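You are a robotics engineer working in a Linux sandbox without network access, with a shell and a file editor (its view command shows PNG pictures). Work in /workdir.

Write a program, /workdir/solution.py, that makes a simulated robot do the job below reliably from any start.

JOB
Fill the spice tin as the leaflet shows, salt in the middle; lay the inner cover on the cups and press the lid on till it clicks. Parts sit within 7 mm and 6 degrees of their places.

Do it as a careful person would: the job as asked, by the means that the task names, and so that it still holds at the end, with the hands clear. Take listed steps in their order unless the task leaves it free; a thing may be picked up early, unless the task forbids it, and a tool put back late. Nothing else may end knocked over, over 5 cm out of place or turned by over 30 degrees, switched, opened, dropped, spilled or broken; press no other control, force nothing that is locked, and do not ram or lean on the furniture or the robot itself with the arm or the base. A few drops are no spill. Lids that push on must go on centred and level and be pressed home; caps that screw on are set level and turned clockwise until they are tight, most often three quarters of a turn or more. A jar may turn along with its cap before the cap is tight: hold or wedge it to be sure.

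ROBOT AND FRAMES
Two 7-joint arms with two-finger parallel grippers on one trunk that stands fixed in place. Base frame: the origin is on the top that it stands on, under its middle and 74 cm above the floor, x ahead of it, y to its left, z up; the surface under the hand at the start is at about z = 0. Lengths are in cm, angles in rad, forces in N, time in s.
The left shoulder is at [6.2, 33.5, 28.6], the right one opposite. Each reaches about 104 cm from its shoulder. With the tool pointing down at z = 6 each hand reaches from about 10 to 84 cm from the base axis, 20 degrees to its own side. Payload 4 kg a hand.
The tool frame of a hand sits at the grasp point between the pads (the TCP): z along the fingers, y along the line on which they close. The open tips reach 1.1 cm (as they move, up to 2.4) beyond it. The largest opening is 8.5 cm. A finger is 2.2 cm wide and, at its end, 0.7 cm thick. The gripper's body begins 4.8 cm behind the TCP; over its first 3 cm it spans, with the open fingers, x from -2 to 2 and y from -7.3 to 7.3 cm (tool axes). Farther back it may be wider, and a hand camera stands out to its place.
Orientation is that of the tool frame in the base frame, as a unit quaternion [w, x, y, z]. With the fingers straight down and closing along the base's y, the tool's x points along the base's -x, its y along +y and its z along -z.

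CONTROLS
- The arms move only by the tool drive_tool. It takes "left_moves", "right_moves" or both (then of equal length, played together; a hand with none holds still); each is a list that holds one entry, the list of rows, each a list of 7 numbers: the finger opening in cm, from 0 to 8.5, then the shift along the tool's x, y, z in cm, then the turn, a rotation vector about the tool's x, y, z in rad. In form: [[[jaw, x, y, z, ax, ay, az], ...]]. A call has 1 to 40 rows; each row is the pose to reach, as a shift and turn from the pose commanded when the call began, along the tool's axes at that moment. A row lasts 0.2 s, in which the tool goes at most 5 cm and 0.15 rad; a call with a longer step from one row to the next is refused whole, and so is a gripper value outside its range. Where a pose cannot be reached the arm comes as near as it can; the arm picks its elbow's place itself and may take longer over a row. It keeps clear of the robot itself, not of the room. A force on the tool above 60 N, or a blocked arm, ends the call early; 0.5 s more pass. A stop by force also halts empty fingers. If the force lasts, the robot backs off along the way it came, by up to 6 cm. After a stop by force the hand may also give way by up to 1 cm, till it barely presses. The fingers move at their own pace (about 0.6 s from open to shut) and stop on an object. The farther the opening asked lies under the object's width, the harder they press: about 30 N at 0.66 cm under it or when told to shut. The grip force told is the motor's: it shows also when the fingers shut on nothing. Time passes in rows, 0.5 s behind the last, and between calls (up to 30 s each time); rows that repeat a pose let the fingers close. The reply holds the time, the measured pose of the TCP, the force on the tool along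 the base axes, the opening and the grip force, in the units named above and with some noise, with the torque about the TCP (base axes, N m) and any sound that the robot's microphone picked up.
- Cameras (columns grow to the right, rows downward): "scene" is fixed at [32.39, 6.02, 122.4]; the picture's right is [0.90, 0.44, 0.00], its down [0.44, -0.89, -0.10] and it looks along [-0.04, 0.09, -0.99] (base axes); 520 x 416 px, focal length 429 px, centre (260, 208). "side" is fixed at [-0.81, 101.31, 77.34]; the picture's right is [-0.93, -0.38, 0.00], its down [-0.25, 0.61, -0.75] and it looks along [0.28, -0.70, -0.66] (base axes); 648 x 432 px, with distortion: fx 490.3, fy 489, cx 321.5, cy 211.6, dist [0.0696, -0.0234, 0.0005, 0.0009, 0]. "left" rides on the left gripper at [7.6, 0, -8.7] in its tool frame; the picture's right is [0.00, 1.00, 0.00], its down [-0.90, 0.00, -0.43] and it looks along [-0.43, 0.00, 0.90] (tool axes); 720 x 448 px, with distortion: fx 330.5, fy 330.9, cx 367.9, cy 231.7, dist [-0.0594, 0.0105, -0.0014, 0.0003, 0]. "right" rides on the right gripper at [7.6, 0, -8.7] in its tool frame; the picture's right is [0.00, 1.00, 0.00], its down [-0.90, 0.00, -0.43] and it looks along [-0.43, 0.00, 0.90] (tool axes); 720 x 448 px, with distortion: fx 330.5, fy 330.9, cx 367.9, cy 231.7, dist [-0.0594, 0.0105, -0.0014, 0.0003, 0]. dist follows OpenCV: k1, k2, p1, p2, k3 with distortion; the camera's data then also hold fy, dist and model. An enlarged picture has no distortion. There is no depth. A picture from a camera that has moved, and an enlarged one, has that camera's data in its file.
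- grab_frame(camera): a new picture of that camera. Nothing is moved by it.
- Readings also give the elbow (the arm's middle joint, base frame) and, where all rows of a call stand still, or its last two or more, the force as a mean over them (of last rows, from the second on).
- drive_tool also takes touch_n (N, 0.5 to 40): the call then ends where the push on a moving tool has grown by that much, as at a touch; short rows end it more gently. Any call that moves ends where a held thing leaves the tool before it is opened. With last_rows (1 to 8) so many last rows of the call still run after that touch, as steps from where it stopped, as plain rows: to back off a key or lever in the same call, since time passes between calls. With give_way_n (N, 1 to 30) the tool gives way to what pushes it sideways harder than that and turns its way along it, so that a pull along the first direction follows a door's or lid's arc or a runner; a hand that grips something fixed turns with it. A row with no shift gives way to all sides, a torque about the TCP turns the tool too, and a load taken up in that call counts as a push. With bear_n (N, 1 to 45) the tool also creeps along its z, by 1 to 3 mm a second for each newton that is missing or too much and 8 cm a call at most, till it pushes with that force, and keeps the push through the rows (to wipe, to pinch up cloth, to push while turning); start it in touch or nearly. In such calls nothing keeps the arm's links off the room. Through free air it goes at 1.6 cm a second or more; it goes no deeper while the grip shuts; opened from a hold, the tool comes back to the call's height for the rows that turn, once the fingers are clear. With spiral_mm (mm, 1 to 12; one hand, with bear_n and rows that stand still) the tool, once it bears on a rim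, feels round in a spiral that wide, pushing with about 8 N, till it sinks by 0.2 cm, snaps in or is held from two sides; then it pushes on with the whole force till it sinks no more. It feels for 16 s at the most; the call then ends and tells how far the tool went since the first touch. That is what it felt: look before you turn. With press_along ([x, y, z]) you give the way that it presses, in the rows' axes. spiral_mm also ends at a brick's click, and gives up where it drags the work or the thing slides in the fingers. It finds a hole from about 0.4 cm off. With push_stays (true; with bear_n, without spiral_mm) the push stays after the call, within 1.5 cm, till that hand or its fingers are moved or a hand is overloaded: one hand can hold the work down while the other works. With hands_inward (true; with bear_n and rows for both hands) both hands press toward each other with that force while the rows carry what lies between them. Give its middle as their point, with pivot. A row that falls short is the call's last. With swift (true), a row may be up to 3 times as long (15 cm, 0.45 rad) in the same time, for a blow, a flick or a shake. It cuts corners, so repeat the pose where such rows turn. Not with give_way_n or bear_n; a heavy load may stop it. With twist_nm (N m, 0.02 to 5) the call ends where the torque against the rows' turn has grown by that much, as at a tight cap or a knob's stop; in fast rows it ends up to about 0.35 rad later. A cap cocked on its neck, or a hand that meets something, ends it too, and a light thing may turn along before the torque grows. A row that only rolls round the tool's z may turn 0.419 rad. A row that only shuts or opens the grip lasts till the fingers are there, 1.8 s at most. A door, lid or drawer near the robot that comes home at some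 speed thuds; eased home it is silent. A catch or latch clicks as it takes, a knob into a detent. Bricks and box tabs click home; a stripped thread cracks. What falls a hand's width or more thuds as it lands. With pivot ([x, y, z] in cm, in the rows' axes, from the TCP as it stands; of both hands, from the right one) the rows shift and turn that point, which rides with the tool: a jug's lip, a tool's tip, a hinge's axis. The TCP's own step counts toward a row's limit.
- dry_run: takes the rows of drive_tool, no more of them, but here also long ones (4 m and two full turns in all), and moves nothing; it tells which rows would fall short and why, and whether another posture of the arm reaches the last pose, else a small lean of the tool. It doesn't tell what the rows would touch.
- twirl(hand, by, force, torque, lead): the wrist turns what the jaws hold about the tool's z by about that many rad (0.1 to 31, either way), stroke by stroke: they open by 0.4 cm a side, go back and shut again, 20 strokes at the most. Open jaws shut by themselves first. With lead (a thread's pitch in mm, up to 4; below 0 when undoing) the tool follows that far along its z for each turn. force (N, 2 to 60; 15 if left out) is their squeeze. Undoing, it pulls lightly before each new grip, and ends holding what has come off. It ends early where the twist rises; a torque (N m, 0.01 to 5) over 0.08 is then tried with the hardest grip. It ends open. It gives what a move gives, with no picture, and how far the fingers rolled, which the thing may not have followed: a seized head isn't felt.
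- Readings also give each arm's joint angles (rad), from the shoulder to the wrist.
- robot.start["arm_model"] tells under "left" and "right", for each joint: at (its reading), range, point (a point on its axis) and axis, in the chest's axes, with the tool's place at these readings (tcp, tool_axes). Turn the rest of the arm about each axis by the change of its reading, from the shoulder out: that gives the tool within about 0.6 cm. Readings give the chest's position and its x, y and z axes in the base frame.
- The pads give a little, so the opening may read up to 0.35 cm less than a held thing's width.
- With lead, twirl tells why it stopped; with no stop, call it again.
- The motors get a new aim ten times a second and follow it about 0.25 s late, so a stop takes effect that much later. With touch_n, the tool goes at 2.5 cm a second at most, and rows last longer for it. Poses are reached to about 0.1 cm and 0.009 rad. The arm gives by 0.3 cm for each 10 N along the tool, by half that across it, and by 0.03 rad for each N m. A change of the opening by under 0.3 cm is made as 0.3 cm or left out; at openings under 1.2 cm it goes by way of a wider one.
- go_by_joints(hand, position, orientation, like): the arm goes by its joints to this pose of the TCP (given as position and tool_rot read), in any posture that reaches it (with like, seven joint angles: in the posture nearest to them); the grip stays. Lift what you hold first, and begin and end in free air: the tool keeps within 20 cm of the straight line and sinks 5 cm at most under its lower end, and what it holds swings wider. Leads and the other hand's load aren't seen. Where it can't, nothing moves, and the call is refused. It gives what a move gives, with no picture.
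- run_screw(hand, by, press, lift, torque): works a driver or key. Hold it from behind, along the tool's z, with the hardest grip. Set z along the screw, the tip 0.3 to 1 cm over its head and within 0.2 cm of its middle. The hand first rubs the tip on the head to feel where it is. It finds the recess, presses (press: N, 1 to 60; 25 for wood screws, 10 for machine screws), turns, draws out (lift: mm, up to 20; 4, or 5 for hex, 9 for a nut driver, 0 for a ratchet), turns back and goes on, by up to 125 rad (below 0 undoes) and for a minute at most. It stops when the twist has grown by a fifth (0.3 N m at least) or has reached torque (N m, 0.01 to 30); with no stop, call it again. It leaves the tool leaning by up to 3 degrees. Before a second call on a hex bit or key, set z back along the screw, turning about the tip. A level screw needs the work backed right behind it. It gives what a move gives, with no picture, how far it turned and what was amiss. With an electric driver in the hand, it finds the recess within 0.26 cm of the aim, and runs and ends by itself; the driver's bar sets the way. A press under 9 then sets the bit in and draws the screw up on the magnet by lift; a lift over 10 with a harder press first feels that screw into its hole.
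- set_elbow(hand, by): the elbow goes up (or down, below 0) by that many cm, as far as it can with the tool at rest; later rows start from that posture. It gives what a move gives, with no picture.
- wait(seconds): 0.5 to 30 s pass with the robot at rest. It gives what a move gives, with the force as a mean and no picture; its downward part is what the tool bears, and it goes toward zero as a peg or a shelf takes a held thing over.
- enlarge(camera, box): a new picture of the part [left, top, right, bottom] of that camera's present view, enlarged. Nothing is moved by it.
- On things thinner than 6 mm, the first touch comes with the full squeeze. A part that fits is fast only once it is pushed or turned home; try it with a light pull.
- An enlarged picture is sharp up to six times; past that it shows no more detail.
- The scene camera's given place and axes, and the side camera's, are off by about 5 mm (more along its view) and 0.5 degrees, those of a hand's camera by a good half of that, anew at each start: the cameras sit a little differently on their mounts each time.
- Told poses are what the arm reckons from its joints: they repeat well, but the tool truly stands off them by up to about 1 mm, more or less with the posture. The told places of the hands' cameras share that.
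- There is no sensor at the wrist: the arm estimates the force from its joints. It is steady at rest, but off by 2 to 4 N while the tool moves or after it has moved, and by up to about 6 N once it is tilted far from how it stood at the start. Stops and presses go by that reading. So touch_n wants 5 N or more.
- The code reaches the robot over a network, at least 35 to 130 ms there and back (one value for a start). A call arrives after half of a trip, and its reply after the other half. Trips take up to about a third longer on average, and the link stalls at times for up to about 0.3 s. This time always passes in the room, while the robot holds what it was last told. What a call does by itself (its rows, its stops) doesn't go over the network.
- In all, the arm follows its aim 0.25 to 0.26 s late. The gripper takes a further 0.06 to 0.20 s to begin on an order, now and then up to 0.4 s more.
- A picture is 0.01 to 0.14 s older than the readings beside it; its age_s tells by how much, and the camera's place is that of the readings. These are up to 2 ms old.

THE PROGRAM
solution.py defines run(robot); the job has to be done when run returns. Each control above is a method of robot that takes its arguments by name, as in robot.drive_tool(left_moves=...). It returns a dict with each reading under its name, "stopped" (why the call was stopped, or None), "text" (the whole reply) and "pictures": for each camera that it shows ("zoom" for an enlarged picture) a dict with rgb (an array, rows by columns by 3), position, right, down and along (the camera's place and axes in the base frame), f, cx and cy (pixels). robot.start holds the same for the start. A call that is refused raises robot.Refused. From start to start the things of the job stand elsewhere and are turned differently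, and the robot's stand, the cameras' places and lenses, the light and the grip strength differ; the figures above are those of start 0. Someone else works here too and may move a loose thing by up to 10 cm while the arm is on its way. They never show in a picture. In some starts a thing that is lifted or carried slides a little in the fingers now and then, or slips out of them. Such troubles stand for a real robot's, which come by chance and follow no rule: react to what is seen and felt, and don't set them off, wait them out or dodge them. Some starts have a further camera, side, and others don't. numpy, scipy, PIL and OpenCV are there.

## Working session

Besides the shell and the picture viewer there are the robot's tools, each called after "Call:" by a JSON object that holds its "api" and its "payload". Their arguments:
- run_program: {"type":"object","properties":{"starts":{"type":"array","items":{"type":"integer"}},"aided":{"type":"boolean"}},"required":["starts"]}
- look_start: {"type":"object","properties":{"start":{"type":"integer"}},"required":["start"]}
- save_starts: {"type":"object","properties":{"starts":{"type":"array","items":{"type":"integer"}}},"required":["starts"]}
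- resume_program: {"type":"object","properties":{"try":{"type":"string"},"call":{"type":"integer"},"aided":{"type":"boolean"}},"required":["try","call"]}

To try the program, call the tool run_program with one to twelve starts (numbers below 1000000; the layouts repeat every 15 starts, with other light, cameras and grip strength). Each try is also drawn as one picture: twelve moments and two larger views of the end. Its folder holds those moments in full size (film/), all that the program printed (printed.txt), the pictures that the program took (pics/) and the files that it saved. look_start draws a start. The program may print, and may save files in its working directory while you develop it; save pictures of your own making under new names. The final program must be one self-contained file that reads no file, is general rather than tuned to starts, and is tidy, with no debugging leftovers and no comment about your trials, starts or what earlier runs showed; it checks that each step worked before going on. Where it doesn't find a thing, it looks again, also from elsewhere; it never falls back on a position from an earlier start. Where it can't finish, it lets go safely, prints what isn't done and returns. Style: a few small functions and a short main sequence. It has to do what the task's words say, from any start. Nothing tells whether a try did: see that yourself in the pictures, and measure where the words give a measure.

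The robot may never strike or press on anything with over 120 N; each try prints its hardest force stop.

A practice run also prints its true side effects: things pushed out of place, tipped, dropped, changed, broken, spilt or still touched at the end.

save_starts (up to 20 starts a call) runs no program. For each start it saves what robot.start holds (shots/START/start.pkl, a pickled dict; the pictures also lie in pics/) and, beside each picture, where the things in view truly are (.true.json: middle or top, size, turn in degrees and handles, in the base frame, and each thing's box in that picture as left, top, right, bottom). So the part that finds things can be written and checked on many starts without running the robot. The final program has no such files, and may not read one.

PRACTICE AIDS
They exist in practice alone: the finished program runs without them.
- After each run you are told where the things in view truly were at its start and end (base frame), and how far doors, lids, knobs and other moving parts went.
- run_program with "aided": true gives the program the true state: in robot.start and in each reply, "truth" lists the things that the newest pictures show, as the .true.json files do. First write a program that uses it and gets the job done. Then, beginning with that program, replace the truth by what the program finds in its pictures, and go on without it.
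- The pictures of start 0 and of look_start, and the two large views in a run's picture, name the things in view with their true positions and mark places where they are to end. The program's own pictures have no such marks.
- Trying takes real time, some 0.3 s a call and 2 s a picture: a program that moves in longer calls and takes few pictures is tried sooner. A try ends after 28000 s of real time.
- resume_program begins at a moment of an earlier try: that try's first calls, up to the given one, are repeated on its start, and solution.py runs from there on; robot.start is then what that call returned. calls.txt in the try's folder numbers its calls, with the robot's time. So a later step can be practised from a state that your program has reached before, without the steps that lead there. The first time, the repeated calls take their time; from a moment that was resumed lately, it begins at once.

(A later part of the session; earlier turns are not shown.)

```bash
cd /workdir; cat dev/main.py | sed -n 1,420p
```

```text
"""Fill the spice tin as the leaflet shows, lay the inner cover on the cups and press the lid home.

Lengths are in cm and angles in rad. A pose of a hand is [x, y, z, heading, lean]: the place of the
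TCP, the way that the camera side of the hand faces, and how far the wrist leans toward that side.
"""
import itertools
from collections import namedtuple
from contextlib import suppress

import cv2
import numpy as np
from scipy.ndimage import gaussian_filter1d, maximum_filter1d
from scipy.optimize import least_squares
from scipy.spatial.transform import Rotation

RING = ["coriander", "chilli", "turmeric", "cumin", "fennel", "mustard"]  # clockwise, chilli at the back
CUPS = RING + ["salt"]
PARTS = CUPS + ["cover", "lid"]
TABLE_COLOUR = (86, 114, 140)  # in the same light as the spices' colours
COLOURS = {"coriander": (139, 120, 83), "chilli": (115, 48, 42), "turmeric": (160, 114, 47),
           "cumin": (97, 67, 47), "fennel": (86, 107, 53), "mustard": (39, 37, 35), "salt": (166, 166, 155)}

# Outer size, the round edge that the cameras measure, where the pads hold it, its height in the tin.
Shape = namedtuple("Shape", "radius height edge_radius edge_z hold_z hold_width seat_z")
CUP = Shape(2.85, 4.5, 2.71, 4.5, 3.9, 5.7, 0.4)
TIN = Shape(9.15, 7.4, 8.99, 7.4, None, None, None)
COVER = Shape(8.7, 1.9, 8.65, 0.35, 1.4, 1.85, 4.9)
LID = Shape(9.6, 3.8, 9.25, 1.6, 3.0, 2.75, 6.35)
SHAPES = {**dict.fromkeys(CUPS, CUP), "tin": TIN, "cover": COVER, "lid": LID}
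LEAFLET_HALF_WIDTH, LEAFLET_DEPTH, LEAFLET_HEIGHT = 21.0, 19.3, 26.5

# How a thing is held: its width between the pads, and the pads' height and the lean that set it on the table.
Hold = namedtuple("Hold", "width z lean")

RING_RADIUS = 6.0
CRUISE, LOOK, PARK = 14.5, 17.0, 20.0  # heights of the TCP; at CRUISE a load clears the tin's rim
CUP_RELEASE = 7.1  # height of the TCP at which the finger tips are just above the other cups' rims
PAD, TIPS, WRIST = 1.4, 2.35, 31.0  # from the TCP on to the pads' hold and the shut tips, and back to the wrist
FINGER_ROOM = 1.2  # how much wider than a fallen thing the fingers open
UPPER_ARM, FOREARM = 42.0, 31.4
# The hand as balls: place in the tool frame, radius, and how far each moves with the opening.
BALLS = np.array([(x, side * y, z, radius, side * travel) for side in (-1, 1) for x, y, z, radius, travel in [
    (0.7, 0.35, 1.4, 0.6, 0.5), (-0.7, 0.35, 1.4, 0.6, 0.5), (0, 1, -1.5, 1.3, 0.5), (0, 5.3, -5.5, 2.2, 0),
    (5, 2.5, -17, 3, 0)]] + [(0, 0, -8, 4, 0), (8.3, 0, -10, 2.5, 0)] + [(0, 0, -z, 4.7, 0) for z in (16, 23, WRIST)])
LEANS = np.array([0, 0.2, 0.35, 0.5, 0.6, -0.2, -0.35])
UP = np.array([0, 0, 1])
ATTEMPTS = 16
RANDOM = np.random.default_rng(0)


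class Trouble(Exception):
    """A step did not work out, but may at another attempt."""


class Hopeless(Exception):
    """The job can't be finished."""


# ---------------------------------------------------------------- geometry

def unit(a):
    return np.stack([np.cos(a), np.sin(a)], -1)


def angle(v):
    return np.arctan2(v[..., 1], v[..., 0])


def norm(v):
    return np.linalg.norm(v, axis=-1)


def direction(v):
    return v / (norm(v)[..., None] + 1e-12)


def wrap(a):
    return (a + np.pi) % (2 * np.pi) - np.pi


def turns(count):
    return np.arange(count) * 2 * np.pi / count


def lattice(*ticks):
    return np.stack(np.meshgrid(*ticks, indexing="ij"), -1)


def combinations(*ticks):
    return lattice(*ticks).reshape(-1, len(ticks))


def join(xy, *rest):
    """Append coordinates to points, broadcasting them."""
    return np.stack(np.broadcast_arrays(xy[..., 0], xy[..., 1], *rest), -1).astype(float)


def shortfall(value, wanted):
    return np.maximum(wanted - value, 0)


def axes(poses):
    """The tool's axes, as the columns of a matrix for each pose."""
    angles = join(poses[..., 3:], np.pi).reshape(-1, 3)
    return Rotation.from_euler("ZYX", angles).as_matrix().reshape(poses.shape[:-1] + (3, 3))


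def at_height(poses, z):
    return join(poses, z, poses[..., 3], poses[..., 4])


def above(poses):
    return at_height(poses, np.maximum(poses[..., 2], CRUISE))


def holding(xy, z, heading, lean):
    """Poses that have the pads' hold at xy and z."""
    return join(xy + PAD * np.sin(lean)[..., None] * unit(heading), z + PAD * np.cos(lean), heading, lean)


def gap_to_cylinder(points, xy, radius, top, hollow=False):
    out = norm(points[..., :2] - xy) - radius
    return np.hypot(out if hollow else np.maximum(out, 0), np.maximum(points[..., 2] - top, 0))


# ---------------------------------------------------------------- vision: things that stand level

def project(pic, points):
    """The columns and rows at which a picture shows points."""
    ray = points - pic["position"]
    depth = np.maximum(ray @ pic["along"], 1e-3)
    x, y = ray @ pic["right"] / depth, ray @ pic["down"] / depth
    k1, k2, p1, p2, k3 = pic.get("dist", np.zeros(5))
    r2 = np.minimum(x * x + y * y, 4)
    gain = 1 + r2 * (k1 + r2 * (k2 + r2 * k3))
    u = pic["f"] * (x * gain + 2 * p1 * x * y + p2 * (r2 + 2 * x * x)) + pic["cx"]
    v = pic.get("fy", pic["f"]) * (y * gain + 2 * p2 * x * y + p1 * (r2 + 2 * y * y)) + pic["cy"]
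    return u.astype(np.float32), v.astype(np.float32)


def log_colours(rgb):
    return np.log(np.float32(rgb) + 20)


def sample(pic, points):
    """Log colours that a picture shows at a 2-D array of points; NaN outside the picture."""
    return cv2.remap(log_colours(pic["rgb"]), *project(pic, points), cv2.INTER_LINEAR, borderValue=(np.nan,) * 3)


def facing(pic, points, axis):
    """Frames round an axis, as rows: across the line of sight, away from the camera, along the axis toward it."""
    view = pic["position"] - points
    side = direction(np.cross(axis, view))
    return np.stack([side, np.cross(axis, side), axis * np.sign((axis * view).sum(-1, keepdims=True))], -2)


def view_grid(pic, cell):
    """Points that cover the part of the table that a picture shows."""
    height = pic["position"][2]
    ticks = np.arange(-min(1.3 * height, 75), min(1.3 * height, 75), cell)
    return (pic["position"] - height / pic["along"][2] * pic["along"])[:2] + lattice(ticks, ticks)


def slopes(pic, grid, z):
    """Gradients, as complex numbers, of blueness, greenness and brightness in a level plane."""
    red, green, blue = cv2.split(cv2.GaussianBlur(sample(pic, join(grid, z)), (0, 0), 0.8))
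    along_x, along_y = np.gradient([blue - red, green - red, 0.2 * (red + green + blue)], axis=(1, 2))
    return np.nan_to_num(along_x + 1j * along_y)


def ring_scores(pic, grid, shape):
    """How far round each grid point an edge of this shape runs, and how far it is bluer outside."""
    def correlate(field, kernel):
        return sum(cv2.filter2D(np.float32(part(field)), -1, np.float32(part(kernel))) for part in (np.real, np.imag))
    cell = grid[1, 0, 0] - grid[0, 0, 0]
    reach = int(shape.edge_radius / cell) + 2
    offsets = lattice(*[np.arange(-reach, reach + 1) * cell] * 2)
    ring = np.maximum(1.2 * cell - np.abs(norm(offsets) - shape.edge_radius), 0)
    ring, outward = ring / ring.sum(), np.exp(1j * angle(offsets))
    slope = slopes(pic, grid, shape.edge_z)
    roundness = correlate((slope ** 2).sum(0) / ((np.abs(slope) ** 2).sum(0) + 0.04 ** 2), ring * outward ** 2)
    return roundness, correlate(slope[0] / np.hypot(np.abs(slope[0]), 0.06), ring * outward)


def colour_cast(pic):
    """How far light and camera shift the log colours of a picture, judged by the blue table."""
    pixels = log_colours(np.vstack([pic["rgb"][::4, ::4].reshape(-1, 3), TABLE_COLOUR]))
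    return np.median(pixels[pixels[:, 2] - pixels[:, 0] > 0.25], axis=0) - log_colours(TABLE_COLOUR)


def colour_misfit(pic, mouth, axis, colours):
    """How unlike each of these colours the inside of a cup's mouth is; hue counts for more than brightness."""
    disc = np.linspace(0.5, 2.1, 5)[:, None, None] * unit(turns(24))
    seen = sample(pic, mouth + disc @ facing(pic, mouth, axis)[:2]).reshape(-1, 3)
    seen = seen[np.argsort(seen.sum(1))]
    offsets = seen[40:108].mean(0) - colour_cast(pic) - log_colours(colours)
    is_bottom = (seen[107] - seen[12]).mean() < 0.11  # evenly lit, where a mouth has shade
    return np.nan_to_num(np.hypot(norm(np.diff(offsets)), 0.25 * offsets.mean(1)) + is_bottom, nan=1)


def spice_at(pic, mouth):
    """The spice whose colour shows in an upright cup's mouth, or None."""
    misfit = colour_misfit(pic, mouth, UP, list(COLOURS.values()))
    return list(COLOURS)[misfit.argmin()] if misfit.min() < 0.25 else None


def identify(pic, shape, xy):
    """Name the round thing at a place. Only the lid has a black middle."""
    if shape is CUP:
        return spice_at(pic, join(xy, CUP.edge_z))
    rings = join(xy + [[[0.6]], [[4.5]]] * unit(turns(24)), shape.edge_z)
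    middle, around = np.median(sample(pic, rings)[..., 1], axis=1)
    names = {LID: "lid"} if middle < min(around - 0.4, np.log(110)) else {TIN: "tin", COVER: "cover"}
    return names.get(shape)


def detect(pic, tin=None):
    """Names and rough places of the things on the blue table and of cups in the tin, clearest last."""
    grid, found = view_grid(pic, 0.25), []
    for shape, needed in ((CUP, 0.68), (TIN, 0.55), (COVER, 0.55), (LID, 0.55)):
        roundness, bluer = ring_scores(pic, grid, shape)
        if shape is CUP and tin is not None:
            bluer[norm(grid - tin) < TIN.radius - CUP.radius + 0.5] = 1
        score = np.minimum(roundness, bluer)
        peaks = (score > needed) & (score == cv2.dilate(score, np.ones((25, 25))))
        found += [(s, identify(pic, shape, xy), xy) for s, xy in zip(score[peaks], grid[peaks])]
    return [(name, xy) for _, name, xy in sorted(found, key=lambda f: f[0]) if name]


def edge_strength(pic, shape, xy, z, spokes, radii):
    """Along spokes round a place: the bright line of a thin rim, or the step at a disc's edge."""
    colours = sample(pic, join(xy + spokes[:, None] * radii[:, None], z))
    blur = max(0.05, norm(np.r_[xy, z] - pic["position"]) / pic["f"]) / (radii[1] - radii[0])
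    if shape in (CUP, TIN):
        strength = -blur ** 2 * gaussian_filter1d(colours.min(-1), blur, order=2, mode="nearest")
    else:
        strength = 0.4 * blur * norm(gaussian_filter1d(colours, blur, axis=1, order=1, mode="nearest"))
    return np.nan_to_num(strength)


def fit_circle(pic, shape, xy, z, reaches=(0.9, 0.15)):
    """Centre and radius of the shape's edge near a place, at height z, and the share of it that shows."""
    spokes, step, radius = unit(turns(120)), 0.025, shape.edge_radius
    each = np.arange(len(spokes))
    for reach in reaches:
        radii = radius + np.arange(-2 * reach - 0.4, 2 * reach + 0.4, step)
        strength = edge_strength(pic, shape, xy, z, spokes, radii)
        votes = np.tanh(strength / 0.06)
        shifts = reach * combinations(*[np.linspace(-1, 1, 21)] * 2, np.linspace(-0.4, 0.4, 9))
        ahead = shifts[:, :2] @ spokes.T
        meets = ahead + np.sqrt((radius + shifts[:, 2:]) ** 2 - norm(shifts[:, :2])[:, None] ** 2 + ahead ** 2)
        widened = maximum_filter1d(votes, 1 + 2 * int(reach / 40 / step))
        best = widened[each, np.rint((meets - radii[0]) / step).astype(int)].sum(1).argmax()
        peak = np.where(np.abs(radii - meets[best, :, None]) < 0.1, strength, -np.inf).argmax(1)
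        points, weights = xy + spokes * radii[peak, None], votes[each, peak].clip(0)
        xy, radius = xy + shifts[best, :2], radius + shifts[best, 2]
    fit = least_squares(lambda c: weights * (norm(points - c[:2]) - c[2]), np.r_[xy, radius],
                        loss="cauchy", f_scale=0.03).x
    return fit[:2], fit[2], np.mean(weights * (np.abs(norm(points - fit[:2]) - fit[2]) < 0.05))


def measure(pic, shape, xy, foot=0.0, needed=0.35):
    """The exact place of a level thing near xy with its foot at that height, or None if it is not there."""
    centre, radius, share = fit_circle(pic, shape, xy, foot + shape.edge_z)
    return centre if share > needed and abs(radius - shape.edge_radius) < 0.2 else None


def find_leaflet(pics):
    """The middle of the leaflet's lower edge and the way from there to its back, as [x, y, angle]."""
    across, up = np.linspace(-0.9, 0.9, 12), np.linspace(0.05, 0.7, 6)
    border = np.array([(u, 0, 0, -1) for u in across] + [(side, v, side, 0) for side in (-1, 1) for v in up])
    slant = np.hypot(LEAFLET_DEPTH, LEAFLET_HEIGHT)

    def whiteness(pic, guesses, margin):
        u = border[:, :1] * LEAFLET_HALF_WIDTH + margin * border[:, 2:3]
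        v = border[:, 1:2] + margin * border[:, 3:] / slant
        xy = guesses[:, None, :2] + u * unit(guesses[:, 2:] + np.pi / 2) + v * LEAFLET_DEPTH * unit(guesses[:, 2:])
        return sample(pic, join(xy, np.maximum(v[:, 0], 0) * LEAFLET_HEIGHT)).min(-1)

    polar = combinations(np.arange(-2, 2, 0.05), np.arange(21, 85, 3), np.arange(-1, 1.1, 0.17))
    guesses = join(polar[:, 1:2] * unit(polar[:, 0]), polar[:, 0] + polar[:, 2])
    steps = combinations(*[np.linspace(-1, 1, 5)] * 3) * [0.8, 0.8, 0.04]
    for margin in (3, 1.6, 0.9, 0.6):
        contrast = [whiteness(pic, guesses, -margin) - whiteness(pic, guesses, margin) for pic in pics]
        best = guesses[np.argsort(-np.nansum(np.tanh(3 * np.array(contrast)), (0, 2)))[:100]]
        guesses = (best[:, None] + margin * steps).reshape(-1, 3)
    return best[0]


def blue_borders(room, pic):
    """Where the table's blue ends, other than at the leaflet, as rows of x, y, contrast and direction."""
    grid = view_grid(pic, 0.5)
    slope = slopes(pic, grid, 0)[0]
    borders = join(grid, np.abs(slope), np.angle(slope))[np.abs(slope) > 0.03]
    return borders[room.sight_past_leaflet(pic, join(borders, 0)) > 3]


def square_to_table(room, pics):
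    """The direction near the leaflet's that is square to the table's long straight edges."""
    def straightness(borders, way):
        weights = borders[:, 2] * np.cos(borders[:, 3] - way) ** 17
        votes = np.histogram(borders[:, :2] @ unit(way), 1500, (-150, 150), weights=weights)[0]
        return (gaussian_filter1d(votes, 3) ** 4).sum()
    seen, ways = [blue_borders(room, pic) for pic in pics], room.leaflet[2] + np.arange(-0.4, 0.4, 0.004)
    return max(ways, key=lambda way: sum(straightness(b, way) + straightness(b, way + np.pi / 2) for b in seen))


# ---------------------------------------------------------------- vision: things that have fallen
# A lie is [x, y, z, axis]: the point half way between a thing's foot and its edge, and its axis.

def edge_field(pic, known_edges):
    """For each pixel, the doubled direction of the edge there, as long as that edge is clear and unexplained."""
    down, right = np.gradient(cv2.GaussianBlur(log_colours(pic["rgb"]), (0, 0), 1), axis=(0, 1))
    slope = down - 1j * right
    field = (slope ** 2).sum(-1) / ((np.abs(slope) ** 2).sum(-1) + 0.02 ** 2)
    rings = [middle + join(SHAPES[name].edge_radius * unit(turns(48)), 0) for name, middle in known_edges.items()]
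    known = [np.int32(np.column_stack(project(pic, ring)).clip(-5000, 5000)) for ring in rings]
    return cv2.polylines(np.float32(np.dstack([field.real, field.imag])), known, True, (0, 0), 6)


def outline_match(pic, field, shape, lies):
    """How well edges run along the near end, the flanks and the far end of a thing in each lie."""
    half = shape.edge_z / 2
    flank = join(np.array([shape.radius, 0]), np.linspace(half, -half, 2 + int(14 * half / shape.radius))[1:-1])
    near, far = join(shape.edge_radius * unit(turns(28)), half), join(shape.radius * unit(-turns(26)[:14]), -half)
    outline = np.vstack([near, flank, far, -flank]) @ facing(pic, lies[:, :3], lies[:, 3:])
    u, v = project(pic, lies[:, None, :3] + outline)
    way = unit(2 * np.arctan2(np.gradient(v, axis=1), np.gradient(u, axis=1)))
    return (cv2.remap(field, u, v, cv2.INTER_LINEAR) * way).sum(-1).mean(1)


def fit_lie(room, pics, name, xy):
    """The lie near xy that all pictures bear out best, and how well they do."""
    def resting(axis):
        return shape.edge_z / 2 * np.abs(axis[:, 2]) + shape.radius * norm(axis[:, :2])
    shape, fields = SHAPES[name], [edge_field(pic, room.edges()) for pic in pics]
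    count, scale = 30000, np.repeat([1, 1 / shape.radius], 3)
    tilt = RANDOM.uniform(0, 2.4 if shape is CUP else 0.9, count).clip(0, np.pi / 2)
    axis = join(np.sin(tilt)[:, None] * unit(RANDOM.uniform(0, 2 * np.pi, count)), np.cos(tilt))
    lies = np.c_[xy + RANDOM.uniform(-13, 13, (count, 2)), resting(axis) + RANDOM.uniform(-8, 8, count).clip(0), axis]
    for blur in (0.5, 0.4, 0.3, 0.22, 0.16, 0.11, 0.08, 0.05):
        lies[:, 3:] = direction(lies[:, 3:]) * np.copysign(1, lies[:, 5:])
        score = np.mean([outline_match(pic, cv2.GaussianBlur(field, (0, 0), 13 * blur), shape, lies)
                         for pic, field in zip(pics, fields)], 0)
        score[(lies[:, 2] < resting(lies[:, 3:]) - 0.4) | ~room.can_lie(name, lies[:, :3])] = -1
        ranked = lies[np.argsort(-score)]
        unlike = np.sort(np.unique(ranked // (4 * blur * scale), axis=0, return_index=True)[1])
        kept = ranked[unlike[:int(2000 * blur)], None]
        lies = kept + blur * scale * np.linspace(0, 1.2, 30)[:, None] * RANDOM.normal(size=(len(kept), 30, 6))
        lies = lies.reshape(-1, 6)
    return ranked[0], score.max()


def mouth_of(pics, name, lie):
    """The way that a fallen cup's mouth points, or None if neither end looks clearly more like its spice."""
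    def misfit(axis):
        mouth, shades = lie[:3] + CUP.edge_z / 2 * axis, np.linspace(0.2, 1.1, 10)[:, None] * COLOURS[name]
        return min((colour_misfit(pic, mouth, axis, shades).min() for pic in pics
                    if direction(pic["position"] - mouth) @ axis > 0.35), default=0.26)
    axis = min((lie[3:], -lie[3:]), key=misfit)
    return axis if misfit(axis) < 0.6 * misfit(-axis) else None


# ---------------------------------------------------------------- the room and the hands

class Room:
    """The robot's last readings, and where the things were last seen."""

    def __init__(self, robot):
        self.robot, self.readings = robot, dict(robot.start)
        self.hands = [Hand(self, "right"), Hand(self, "left")]
        pics = [robot.start["pictures"][camera] for camera in ("scene", "right", "left")]
        self.leaflet = find_leaflet(pics)
        self.back = square_to_table(self, pics)
        self.at, self.lost, self.free_spots = {}, set(SHAPES), None
        self.fallen, self.tried = {}, []  # how things lie that have fallen, and the grips tried on such things
        self.clicked = self.stirred = False  # the lid was heard to click; the tin needs another look
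        for pic in pics:
            self.note(pic)

    def call(self, control, **arguments):
        try:
            reply = getattr(self.robot, control)(**arguments)
        except self.robot.Refused as refusal:
            raise Trouble(f"{control} was refused: {refusal}") from refusal
        self.readings.update(reply)
        return reply

    def overview(self):
        return self.note(self.call("grab_frame", camera="scene")["pictures"]["scene"])

    def note(self, pic):
        """What a picture shows, but for the leaflet's drawings and what is held; follow moves on the table."""
        seen = {}
        for name, xy in detect(pic, self.at.get("tin")):
            drawn = self.sight_past_leaflet(pic, join(xy, SHAPES[name].edge_z)) <= 0
            held = any(hand.load == name for hand in self.hands)
            if not (drawn or held or self.is_other_cup(name, xy)):
                seen[name] = xy
        for name in sorted(seen, key="tin".__ne__):
            if name != "tin" and self.over_tin(seen[name]):  # things get there only by hand
                news = False
            elif name in self.lost:
                news = name not in self.at or name == "tin"  # anything else may have fallen, and needs a closer look
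            elif name == "salt" and self.lost:  # a cup that has fallen on its head looks like the salt
                news = False
            else:
                moved = not self.in_tin(name) and norm(seen[name] - self.at[name]) > 2
                news = moved and measure(pic, SHAPES[name], seen[name]) is not None
            if news:
                self.put(name, seen[name])
        return seen

    def put(self, name, xy):
        if name == "tin":
            for inside in filter(self.in_tin, self.at):
                self.at[inside] = self.at[inside] + xy - self.at["tin"]
        self.at[name] = xy
        self.lost.discard(name)
```

```bash
cd /workdir; cat dev/main.py | sed -n 420,780p
```

```text
    def is_other_cup(self, name, xy):
        """Whether what looks like this cup stands where another one is known to."""
        others = set(CUPS) - self.lost - {name}
        return name in CUPS and any(norm(xy - self.at[other]) < CUP.radius for other in others)

    def over_tin(self, xy):
        return "tin" in self.at and norm(xy - self.at["tin"]) < TIN.radius - 1

    def in_tin(self, name):
        return name != "tin" and self.over_tin(self.at[name])

    def foot(self, name):
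        return SHAPES[name].seat_z if self.in_tin(name) else 0

    def in_place(self, name):
        there = name not in self.lost and self.in_tin(name)
        return there and norm(self.at[name] - self.at["tin"] - self.slot(name)) < (0.35 if name in RING else 0.45)

    def slot(self, name):
        """The way from the tin's middle to a thing's place in the leaflet."""
        return RING_RADIUS * unit(self.back + (1 - RING.index(name)) * np.pi / 3) if name in RING else np.zeros(2)

    def seat(self, name):
        """Where to set a thing into the tin; a cup gives way a little to the other cups."""
        spots = self.slot(name) + combinations(*[np.linspace(-0.4, 0.4, 33)] * 2)
        cost = norm(spots - self.slot(name)) ** 2 + 50 * shortfall(RING_RADIUS, norm(spots)) ** 2
        for other in filter(self.in_tin, CUPS if name in CUPS else []):
            if other != name:
                cost += 10 * shortfall(norm(self.at["tin"] + spots - self.at[other]), RING_RADIUS) ** 2
        return self.at["tin"] + spots[cost.argmin()]

    def edges(self):
        """The middles of the round edges of all things whose places are known."""
        return {name: np.r_[xy, self.foot(name) + SHAPES[name].edge_z]
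                for name, xy in self.at.items() if name not in self.lost}

    def can_lie(self, name, middles):
        """Whether a fallen thing can have its middle there: not in mid-air, nor where a look-alike stands."""
        shape = SHAPES[name]
        fits = np.minimum(self.gap_to_things(middles, name), middles[:, 2]) < shape.radius + 1.4
        for other, edge in self.edges().items():
            if (other in CUPS) == (name in CUPS):
                fits &= norm(middles + shape.edge_z / 2 * UP - edge) > (4.5 if shape is CUP else 0.9)
        return fits & (self.gap_to_fixtures(middles) > 1.5)

    def gap_to_leaflet(self, points):
        offset, z = points[..., :2] - self.leaflet[:2], points[..., 2]
        behind, aside = offset @ unit(self.leaflet[2]), offset @ unit(self.leaflet[2] + np.pi / 2)
        over_face = (z * LEAFLET_DEPTH - behind * LEAFLET_HEIGHT) / np.hypot(LEAFLET_DEPTH, LEAFLET_HEIGHT)
        return np.max([over_face, np.abs(aside) - LEAFLET_HALF_WIDTH, z - LEAFLET_HEIGHT], 0)

    def sight_past_leaflet(self, pic, points):
        """By how much a camera's lines of sight to points miss the leaflet."""
        return self.gap_to_leaflet(np.linspace(pic["position"], points, 60)).min(0)

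    def gap_to_wall(self, points):
        return LEAFLET_DEPTH + 3 - (points[..., :2] - self.leaflet[:2]) @ unit(self.back)

    def gap_to_fixtures(self, points):
        """Distance to the leaflet, the wall behind it, the robot's mast and its arms' pedestals."""
        posts = [((0, 0), 5, 10), ((-5, 0), 4, 11), ((0, 0), 3, 200)] + [(h.shoulder[:2], 5, 34) for h in self.hands]
        return np.min([self.gap_to_wall(points), self.gap_to_leaflet(points)] +
                      [gap_to_cylinder(points, *post) for post in posts], 0)

    def gap_to_things(self, points, but):
        return np.min([gap_to_cylinder(points - self.foot(name) * UP, xy, *SHAPES[name][:2], hollow=name == "tin")
                       for name, xy in self.at.items() if name != but], 0)


class Hand:
    """One arm with its gripper and camera."""

    def __init__(self, room, side):
        self.room, self.side = room, side
        first_joint = room.robot.start["arm_model"][side]["point"][0]
        self.shoulder = np.r_[first_joint[:2], 0] + room.readings["chest position"]
        self.jaw, self.camera_shift, self.parked, self.setbacks = 8.5, np.zeros(3), False, 0
        self.load = self.hold = self.load_offset = None  # what is held, how, and where its foot is in the tool frame
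        self.last_route = self.pose()[None]

    def read(self, key):
        return np.array(self.room.readings[f"{self.side}_{key}"])

    def rotation(self):
        return Rotation.from_quat(np.roll(self.read("tool_rot"), -1))

    def pose(self):
        return np.r_[self.read("position"), self.rotation().as_euler("ZYX")[:2]]

    def other(self):
        return next(hand for hand in self.room.hands if hand is not self)

    def picture(self):
        pic = self.room.call("grab_frame", camera=self.side)["pictures"][self.side]
        return {**pic, "position": pic["position"] + self.rotation().apply(self.camera_shift)}

    def wrist(self, poses):
        return poses[..., :3] - WRIST * axes(poses)[..., 2] - self.shoulder

    def twist(self, poses):
        return wrap(poses[..., 3] - angle(self.wrist(poses)))

    def slack(self, poses):
        """About how many cm the arm is from its limits, from turning over, the mast, the other arm and the wall."""
        wrist, twist = self.wrist(poses), np.abs(self.twist(poses))
        span, out = norm(wrist), norm(wrist[..., :2])
        spread = np.arccos(np.clip((UPPER_ARM ** 2 + span ** 2 - FOREARM ** 2) / (2 * UPPER_ARM * span), -1, 1))
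        nearest = np.clip(-wrist[..., :2] @ self.shoulder[:2] / out ** 2, 0, 1)[..., None] * wrist[..., :2]
        swing = np.minimum(6 + 9 * twist + 25 * np.abs(poses[..., 4]), 28)  # of the elbow, to either side
        elbow = self.room.gap_to_wall(self.shoulder + wrist / 2) - swing * np.abs(np.sin(angle(wrist) - self.room.back))
        return np.min([span - 25.3, 72 - span, 10 * (2.75 - twist), 10 * (2.7 - np.abs(angle(wrist))),
                       40 * (np.arctan2(out, wrist[..., 2]) - spread), norm(self.shoulder[:2] + nearest) - 8.5,
                       norm((wrist + self.shoulder - self.other().shoulder)[..., :2]) - 16, elbow - 8], 0)

    def clearance(self, poses, jaw, but=None):
        """Room round the hand and its load; the loose things count too if `but` names one to leave out."""
        x, y, z, radius, travel = BALLS.T
        in_tool = np.stack(np.broadcast_arrays(x, y + np.multiply.outer(jaw, travel), z), -1)
        points = poses[..., None, :3] + in_tool @ np.swapaxes(axes(poses), -1, -2)
        gap = np.where(points[..., 2] > radius + 0.3, self.room.gap_to_fixtures(points), 0)
        if but:
            gap = np.minimum(gap, self.room.gap_to_things(points, but))
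        gap = (gap - radius).min(-1)
        if self.load:
            shape = SHAPES[self.load]
            edge = join(poses[..., None, :2] + shape.radius * unit(turns(12)), poses[..., 2:3] - shape.hold_z - PAD)
            gap = np.minimum(gap, self.room.gap_to_fixtures(edge).min(-1) - 0.5)
        return gap

    def strain(self, poses, jaw, but=None):
        """A cost for working at each pose; infinite where the hand can't be there or above it."""
        slack = np.minimum(self.slack(poses), self.slack(above(poses)))
        gap = np.minimum(self.clearance(poses, jaw, but), self.clearance(above(poses), jaw))
        cost = 2 * shortfall(gap, 3) + shortfall(slack, 3) + 0.03 * norm(self.wrist(poses))
        cost += 0.5 * np.abs(self.twist(poses)) + 12 * np.abs(poses[..., 4])
        return np.where((slack > 0) & (gap > 0.2), cost, np.inf)

    def route(self, goal):
        """A path to above the goal: an arc round the shoulder, bent to keep clear of everything."""
        ends = above(np.array([self.pose(), goal]))
        wrists = self.wrist(ends)
        t = np.linspace(0, 1, 25)[:, None]
        arc = np.c_[1 - t, t] @ np.c_[angle(wrists), norm(wrists[:, :2]), ends[:, 2], self.twist(ends), ends[:, 4]]
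        bends, best = np.c_[3 * t * (1 - t) ** 2, 3 * t ** 2 * (1 - t)], np.zeros((2, 5))
        for spread in (1, 1, 0.6, 0.4, 0.25, 0.15):
            changes = RANDOM.normal(size=(150, 2, 5)) * [0.5, 25, 12, 2, 0]
            tries = best + np.linspace(0, spread, 150)[:, None, None] * changes
            azimuth, out, z, twist, lean = np.moveaxis(arc + bends @ tries, -1, 0)
            wrist = self.shoulder[:2] + out[..., None] * unit(azimuth)
            tcp = wrist - WRIST * np.sin(lean)[..., None] * unit(azimuth + twist)
            paths = above(join(tcp, z, azimuth + twist, lean))
            gap = np.minimum(self.clearance(paths, self.jaw), norm(tcp - self.other().pose()[:2]) - 16)
            risk = shortfall(gap, 5) ** 2 + 30 * shortfall(gap, 1) + 10 * shortfall(self.slack(paths), 1) ** 2
            choice = (norm(np.diff(paths, axis=1) * [1, 1, 2, 5, 0]).sum(1) + risk.sum(1)).argmin()
            best = tries[choice]
        return paths[choice] if gap[choice].min() > min(0.2, gap[choice, 0] - 0.1) else None

    def rows(self, path):
        back = self.rotation().inv()
        turn = (back * Rotation.from_matrix(axes(path))).as_rotvec()
        for previous, this in zip(turn, turn[1:]):
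            if norm(this - previous) > np.pi:  # past half a circle, keep turning the same way round
                this *= 1 - 2 * np.pi / norm(this)
        return np.c_[np.full(len(path), self.jaw), back.apply(path[:, :3] - self.read("position")), turn].tolist()

    def drive(self, rows, **options):
        """Play rows and tell whether they were stopped; a load that has left the fingers is Trouble."""
        reply = self.room.call("drive_tool", **{f"{self.side}_moves": [rows]}, **options)
        sounds = "".join(line for line in reply["text"].splitlines() if line.startswith("heard"))
        self.room.clicked |= self.load == "lid" and ("snap" in sounds or "click" in sounds)
        slipped = "left the tool" in (reply["stopped"] or "")
        if self.load and (slipped or self.read("grip_width") < self.hold.width - 0.5):
            name, self.load = self.load, None
            self.room.at[name], self.room.stirred = self.pose()[:2], True
            self.room.lost.add(name)
            raise Trouble(f"the {name} is not in the fingers")
        return bool(reply["stopped"])

    def set_jaw(self, jaw):
        self.jaw = jaw
        self.drive([[jaw, 0, 0, 0, 0, 0, 0]] * 3)

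    def follow(self, path, pace, **options):
        """Go through poses at so many cm a row, easing in and out; tell whether the last was reached."""
        path = np.vstack([self.pose(), path])
        path[:, 3] = np.unwrap(path[:, 3])
        steps = np.diff(path, axis=0)
        rows_to = np.r_[0, np.cumsum(np.maximum(norm(steps[:, :3]) / pace, norm(steps[:, 3:]) / 0.12) + 1e-6)]
        calls = int(np.ceil(max(rows_to[-1] / 36, norm(steps[:, 3:]).sum() / 2.6)))
        speed = np.r_[0.3, 0.7, np.ones(int(rows_to[-1] / calls)), 0.7, 0.3]
        self.parked = False
        for call in range(calls):
            marks = (call + np.cumsum(speed) / speed.sum()) * rows_to[-1] / calls
            if self.drive(self.rows(np.stack([np.interp(marks, rows_to, part) for part in path.T], 1)), **options):
                return False
        return norm(self.pose()[:3] - path[-1, :3]) < 1.2

    def move(self, path, pace):
        if not self.follow(path, pace):
            self.setbacks += 1
            raise Trouble(f"the {self.side} hand did not get where it was sent")

    def feel_down(self, path, pace, enough, force=6):
        """Sink along a path until a touch; tell whether that was low enough. An early touch is tried again."""
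        for _ in range(2):
            self.follow(path, pace, touch_n=force)
            if self.pose()[2] < enough:
                return True
        return False

    def rise(self, height=CRUISE):
        """Lift the hand straight up and, if the arm can go no farther that way, on a slant toward more room."""
        if self.pose()[2] < height - 0.5 and not self.follow(at_height(self.pose(), height), 2):
            slants = join(self.pose()[:2] + 3 * unit(turns(12)), height, *self.pose()[3:])
            self.move(slants[self.slack(slants).argmax()], 1)

    def raise_elbow(self):
        """Bring the elbow back over the line from shoulder to wrist, where the planning takes it to be."""
        aside = unit(angle(self.wrist(self.pose())) + np.pi / 2)
        if abs((self.read("elbow") - self.shoulder)[:2] @ aside) > 12:
            self.room.call("set_elbow", hand=self.side, by=30)

    def in_reach(self, path):
        return "every row is in reach" in self.room.call("dry_run", **{f"{self.side}_moves": [self.rows(path)]})["text"]

    def travel(self, poses, costs):
        """Go above the cheapest pose that the arm can get to, and return that pose."""
        self.rise()
        self.raise_elbow()
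        poses, costs = poses.reshape(-1, 5), costs.flatten()
        for _ in range(min(12, np.isfinite(costs).sum())):
            goal, costs[costs.argmin()] = poses[costs.argmin()], np.inf
            path = self.route(goal)
            if path is not None and self.in_reach(np.vstack([path, goal])):
                self.last_route = path
                self.move(path, 3.5)
                return goal
            costs += shortfall(norm(self.wrist(poses) - self.wrist(goal)), 10)  # then try something unlike it
        self.setbacks += 1
        self.back_out()
        raise Trouble(f"the {self.side} hand finds no way")

    def back_out(self):
        """Go back a stretch of the last route, in case the arm has got itself cornered."""
        offsets = self.last_route - self.pose()
        nearest = (norm(offsets[:, :3]) + 5 * np.abs(wrap(offsets[:, 3]))).argmin()
        stretch = self.last_route[nearest::-1][:6]
        if self.clearance(stretch, self.jaw).min() > 0.2:
            self.follow(stretch, 2)

    def go_above(self, poses, costs):
        self.other().park()
        return self.travel(poses, costs)

    def park(self):
        """Stand off to the side, away from the tin and the other arm."""
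        if not self.parked:
            azimuth, out = combinations(np.arange(-2.6, 2.6, 0.1), [28, 36]).T
            poses = join(self.shoulder[:2] + out[:, None] * unit(azimuth), PARK, azimuth, 0)
            away = np.minimum(norm(poses[:, :2] - self.room.at.get("tin", self.room.leaflet[:2])), 50)
            away += np.minimum(norm(poses[:, :2] - self.other().shoulder[:2]), 70)
            cramped = shortfall(self.clearance(poses, self.jaw), 6)
            self.travel(poses, self.strain(poses, self.jaw) + 3 * np.abs(azimuth) + 3 * cramped - 0.5 * away)
            self.parked = True


def cheapest(options):
    """The best of several (hand, poses, costs); a hand that has been held up counts for less."""
    hand, poses, costs = min(options, key=lambda option: option[2].min() + 10 * option[0].setbacks)
    if np.isinf(costs.min()):
        raise Trouble("neither hand gets there")
    return hand, poses, costs


def hand_at_work(room):
    return min(room.hands, key=lambda hand: hand.parked + 2 * hand.setbacks)


# ---------------------------------------------------------------- looking

def confirm(room, pic, name, xy):
    """Measure a thing that should stand level near xy, on the table or in its seat; tell whether it does."""
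    shape = SHAPES[name]
    foot = shape.seat_z if name != "tin" and room.over_tin(xy) else 0
    xy = measure(pic, shape, xy, foot, 0.5 if foot else 0.35)
    loose_lid = name == "lid" and foot and not room.clicked
    if xy is None or loose_lid or room.is_other_cup(name, xy):
        room.lost.add(name)
    elif shape is CUP and spice_at(pic, join(xy, foot + CUP.edge_z)) != name:
        room.lost.add(name)
    else:
        room.put(name, xy)
    return name not in room.lost


def locate(room, pic, name):
    """The exact place of a thing; it is Trouble if it is no longer where it was."""
    was = room.at[name]
    if not confirm(room, pic, name, room.note(pic).get(name, was)) or norm(room.at[name] - was) > 2.2:
        raise Trouble(f"the {name} is not where it was")
    return room.at[name]


def look_at(room, xy, way, distance):
    """A picture of a place from that far off in that direction, or from as near to there as a hand gets."""
    poses = join(xy + (distance - np.arange(0, 17, 4))[:, None, None] * unit(turns(24)), LOOK, turns(24), 0)
    miss = norm(poses[..., :2] - xy - distance * unit(way)) + 10 * np.abs(wrap(turns(24) - way))
    hand, poses, costs = cheapest([(hand, poses, hand.strain(poses, 8.5) + miss + 15 * hand.parked)
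                                   for hand in room.hands])
    hand.jaw = 8.5
    hand.go_above(poses, costs)
    return hand.picture()


def search_at(room, name, xy):
    """Look round a place for a thing that stands level, and failing that for one that has fallen."""
    shape, pics, may_have_fallen = SHAPES[name], [], name in room.at and name != "tin"
    for way in hand_at_work(room).pose()[3] + turns(3 if may_have_fallen else 1):
        pics.append(look_at(room, xy, way, 5))
        for thing, guess in room.note(pics[-1]).items():
            if thing in room.lost:
                confirm(room, pics[-1], thing, guess)
        if name not in room.lost or confirm(room, pics[-1], name, xy):
            return
    if not may_have_fallen:
        return
    lie, match = fit_lie(room, pics, name, xy)
    if match < 0.38:
        return
    pics += [look_at(room, lie[:2], way, 10 if shape is CUP else 3) for way in angle(lie[3:]) + turns(2)]
    if lie[5] > 0.99 and any(confirm(room, pic, name, lie[:2]) for pic in pics):
        return
    lie, match = fit_lie(room, pics, name, lie[:2])
    if match > 0.42:
        room.fallen[name] = lie, mouth_of(pics, name, lie) if shape is CUP else lie[3:]


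def find(room, name):
    """Make sure that a thing's place is known, looking for it ever farther from where it was."""
    last, visited = room.at.get(name, room.at.get("tin", room.leaflet[:2])), []
    places = sorted(last + combinations(*[np.arange(-32, 33, 16)] * 2), key=lambda xy: norm(xy - last))
    while name in room.lost and name not in room.fallen:
        if not places:
            raise Hopeless(f"the {name} is nowhere to be seen")
        hint = room.overview().get(name)
        visited.append(hint if hint is not None and all(norm(hint - xy) > 5 for xy in visited) else places.pop(0))
        with suppress(Trouble):
            search_at(room, name, visited[-1])


def look_into_tin(hand, twist=0.0):
    """A picture of the whole tin from above its middle."""
    find(hand.room, "tin")
    poses = join(hand.room.at["tin"], LOOK, turns(24), 0)
    hand.jaw = 8.5
    hand.go_above(poses, hand.strain(poses, 8.5) + 5 * np.abs(hand.twist(poses) - twist))
    return hand.picture()


def calibrate(hand):
```

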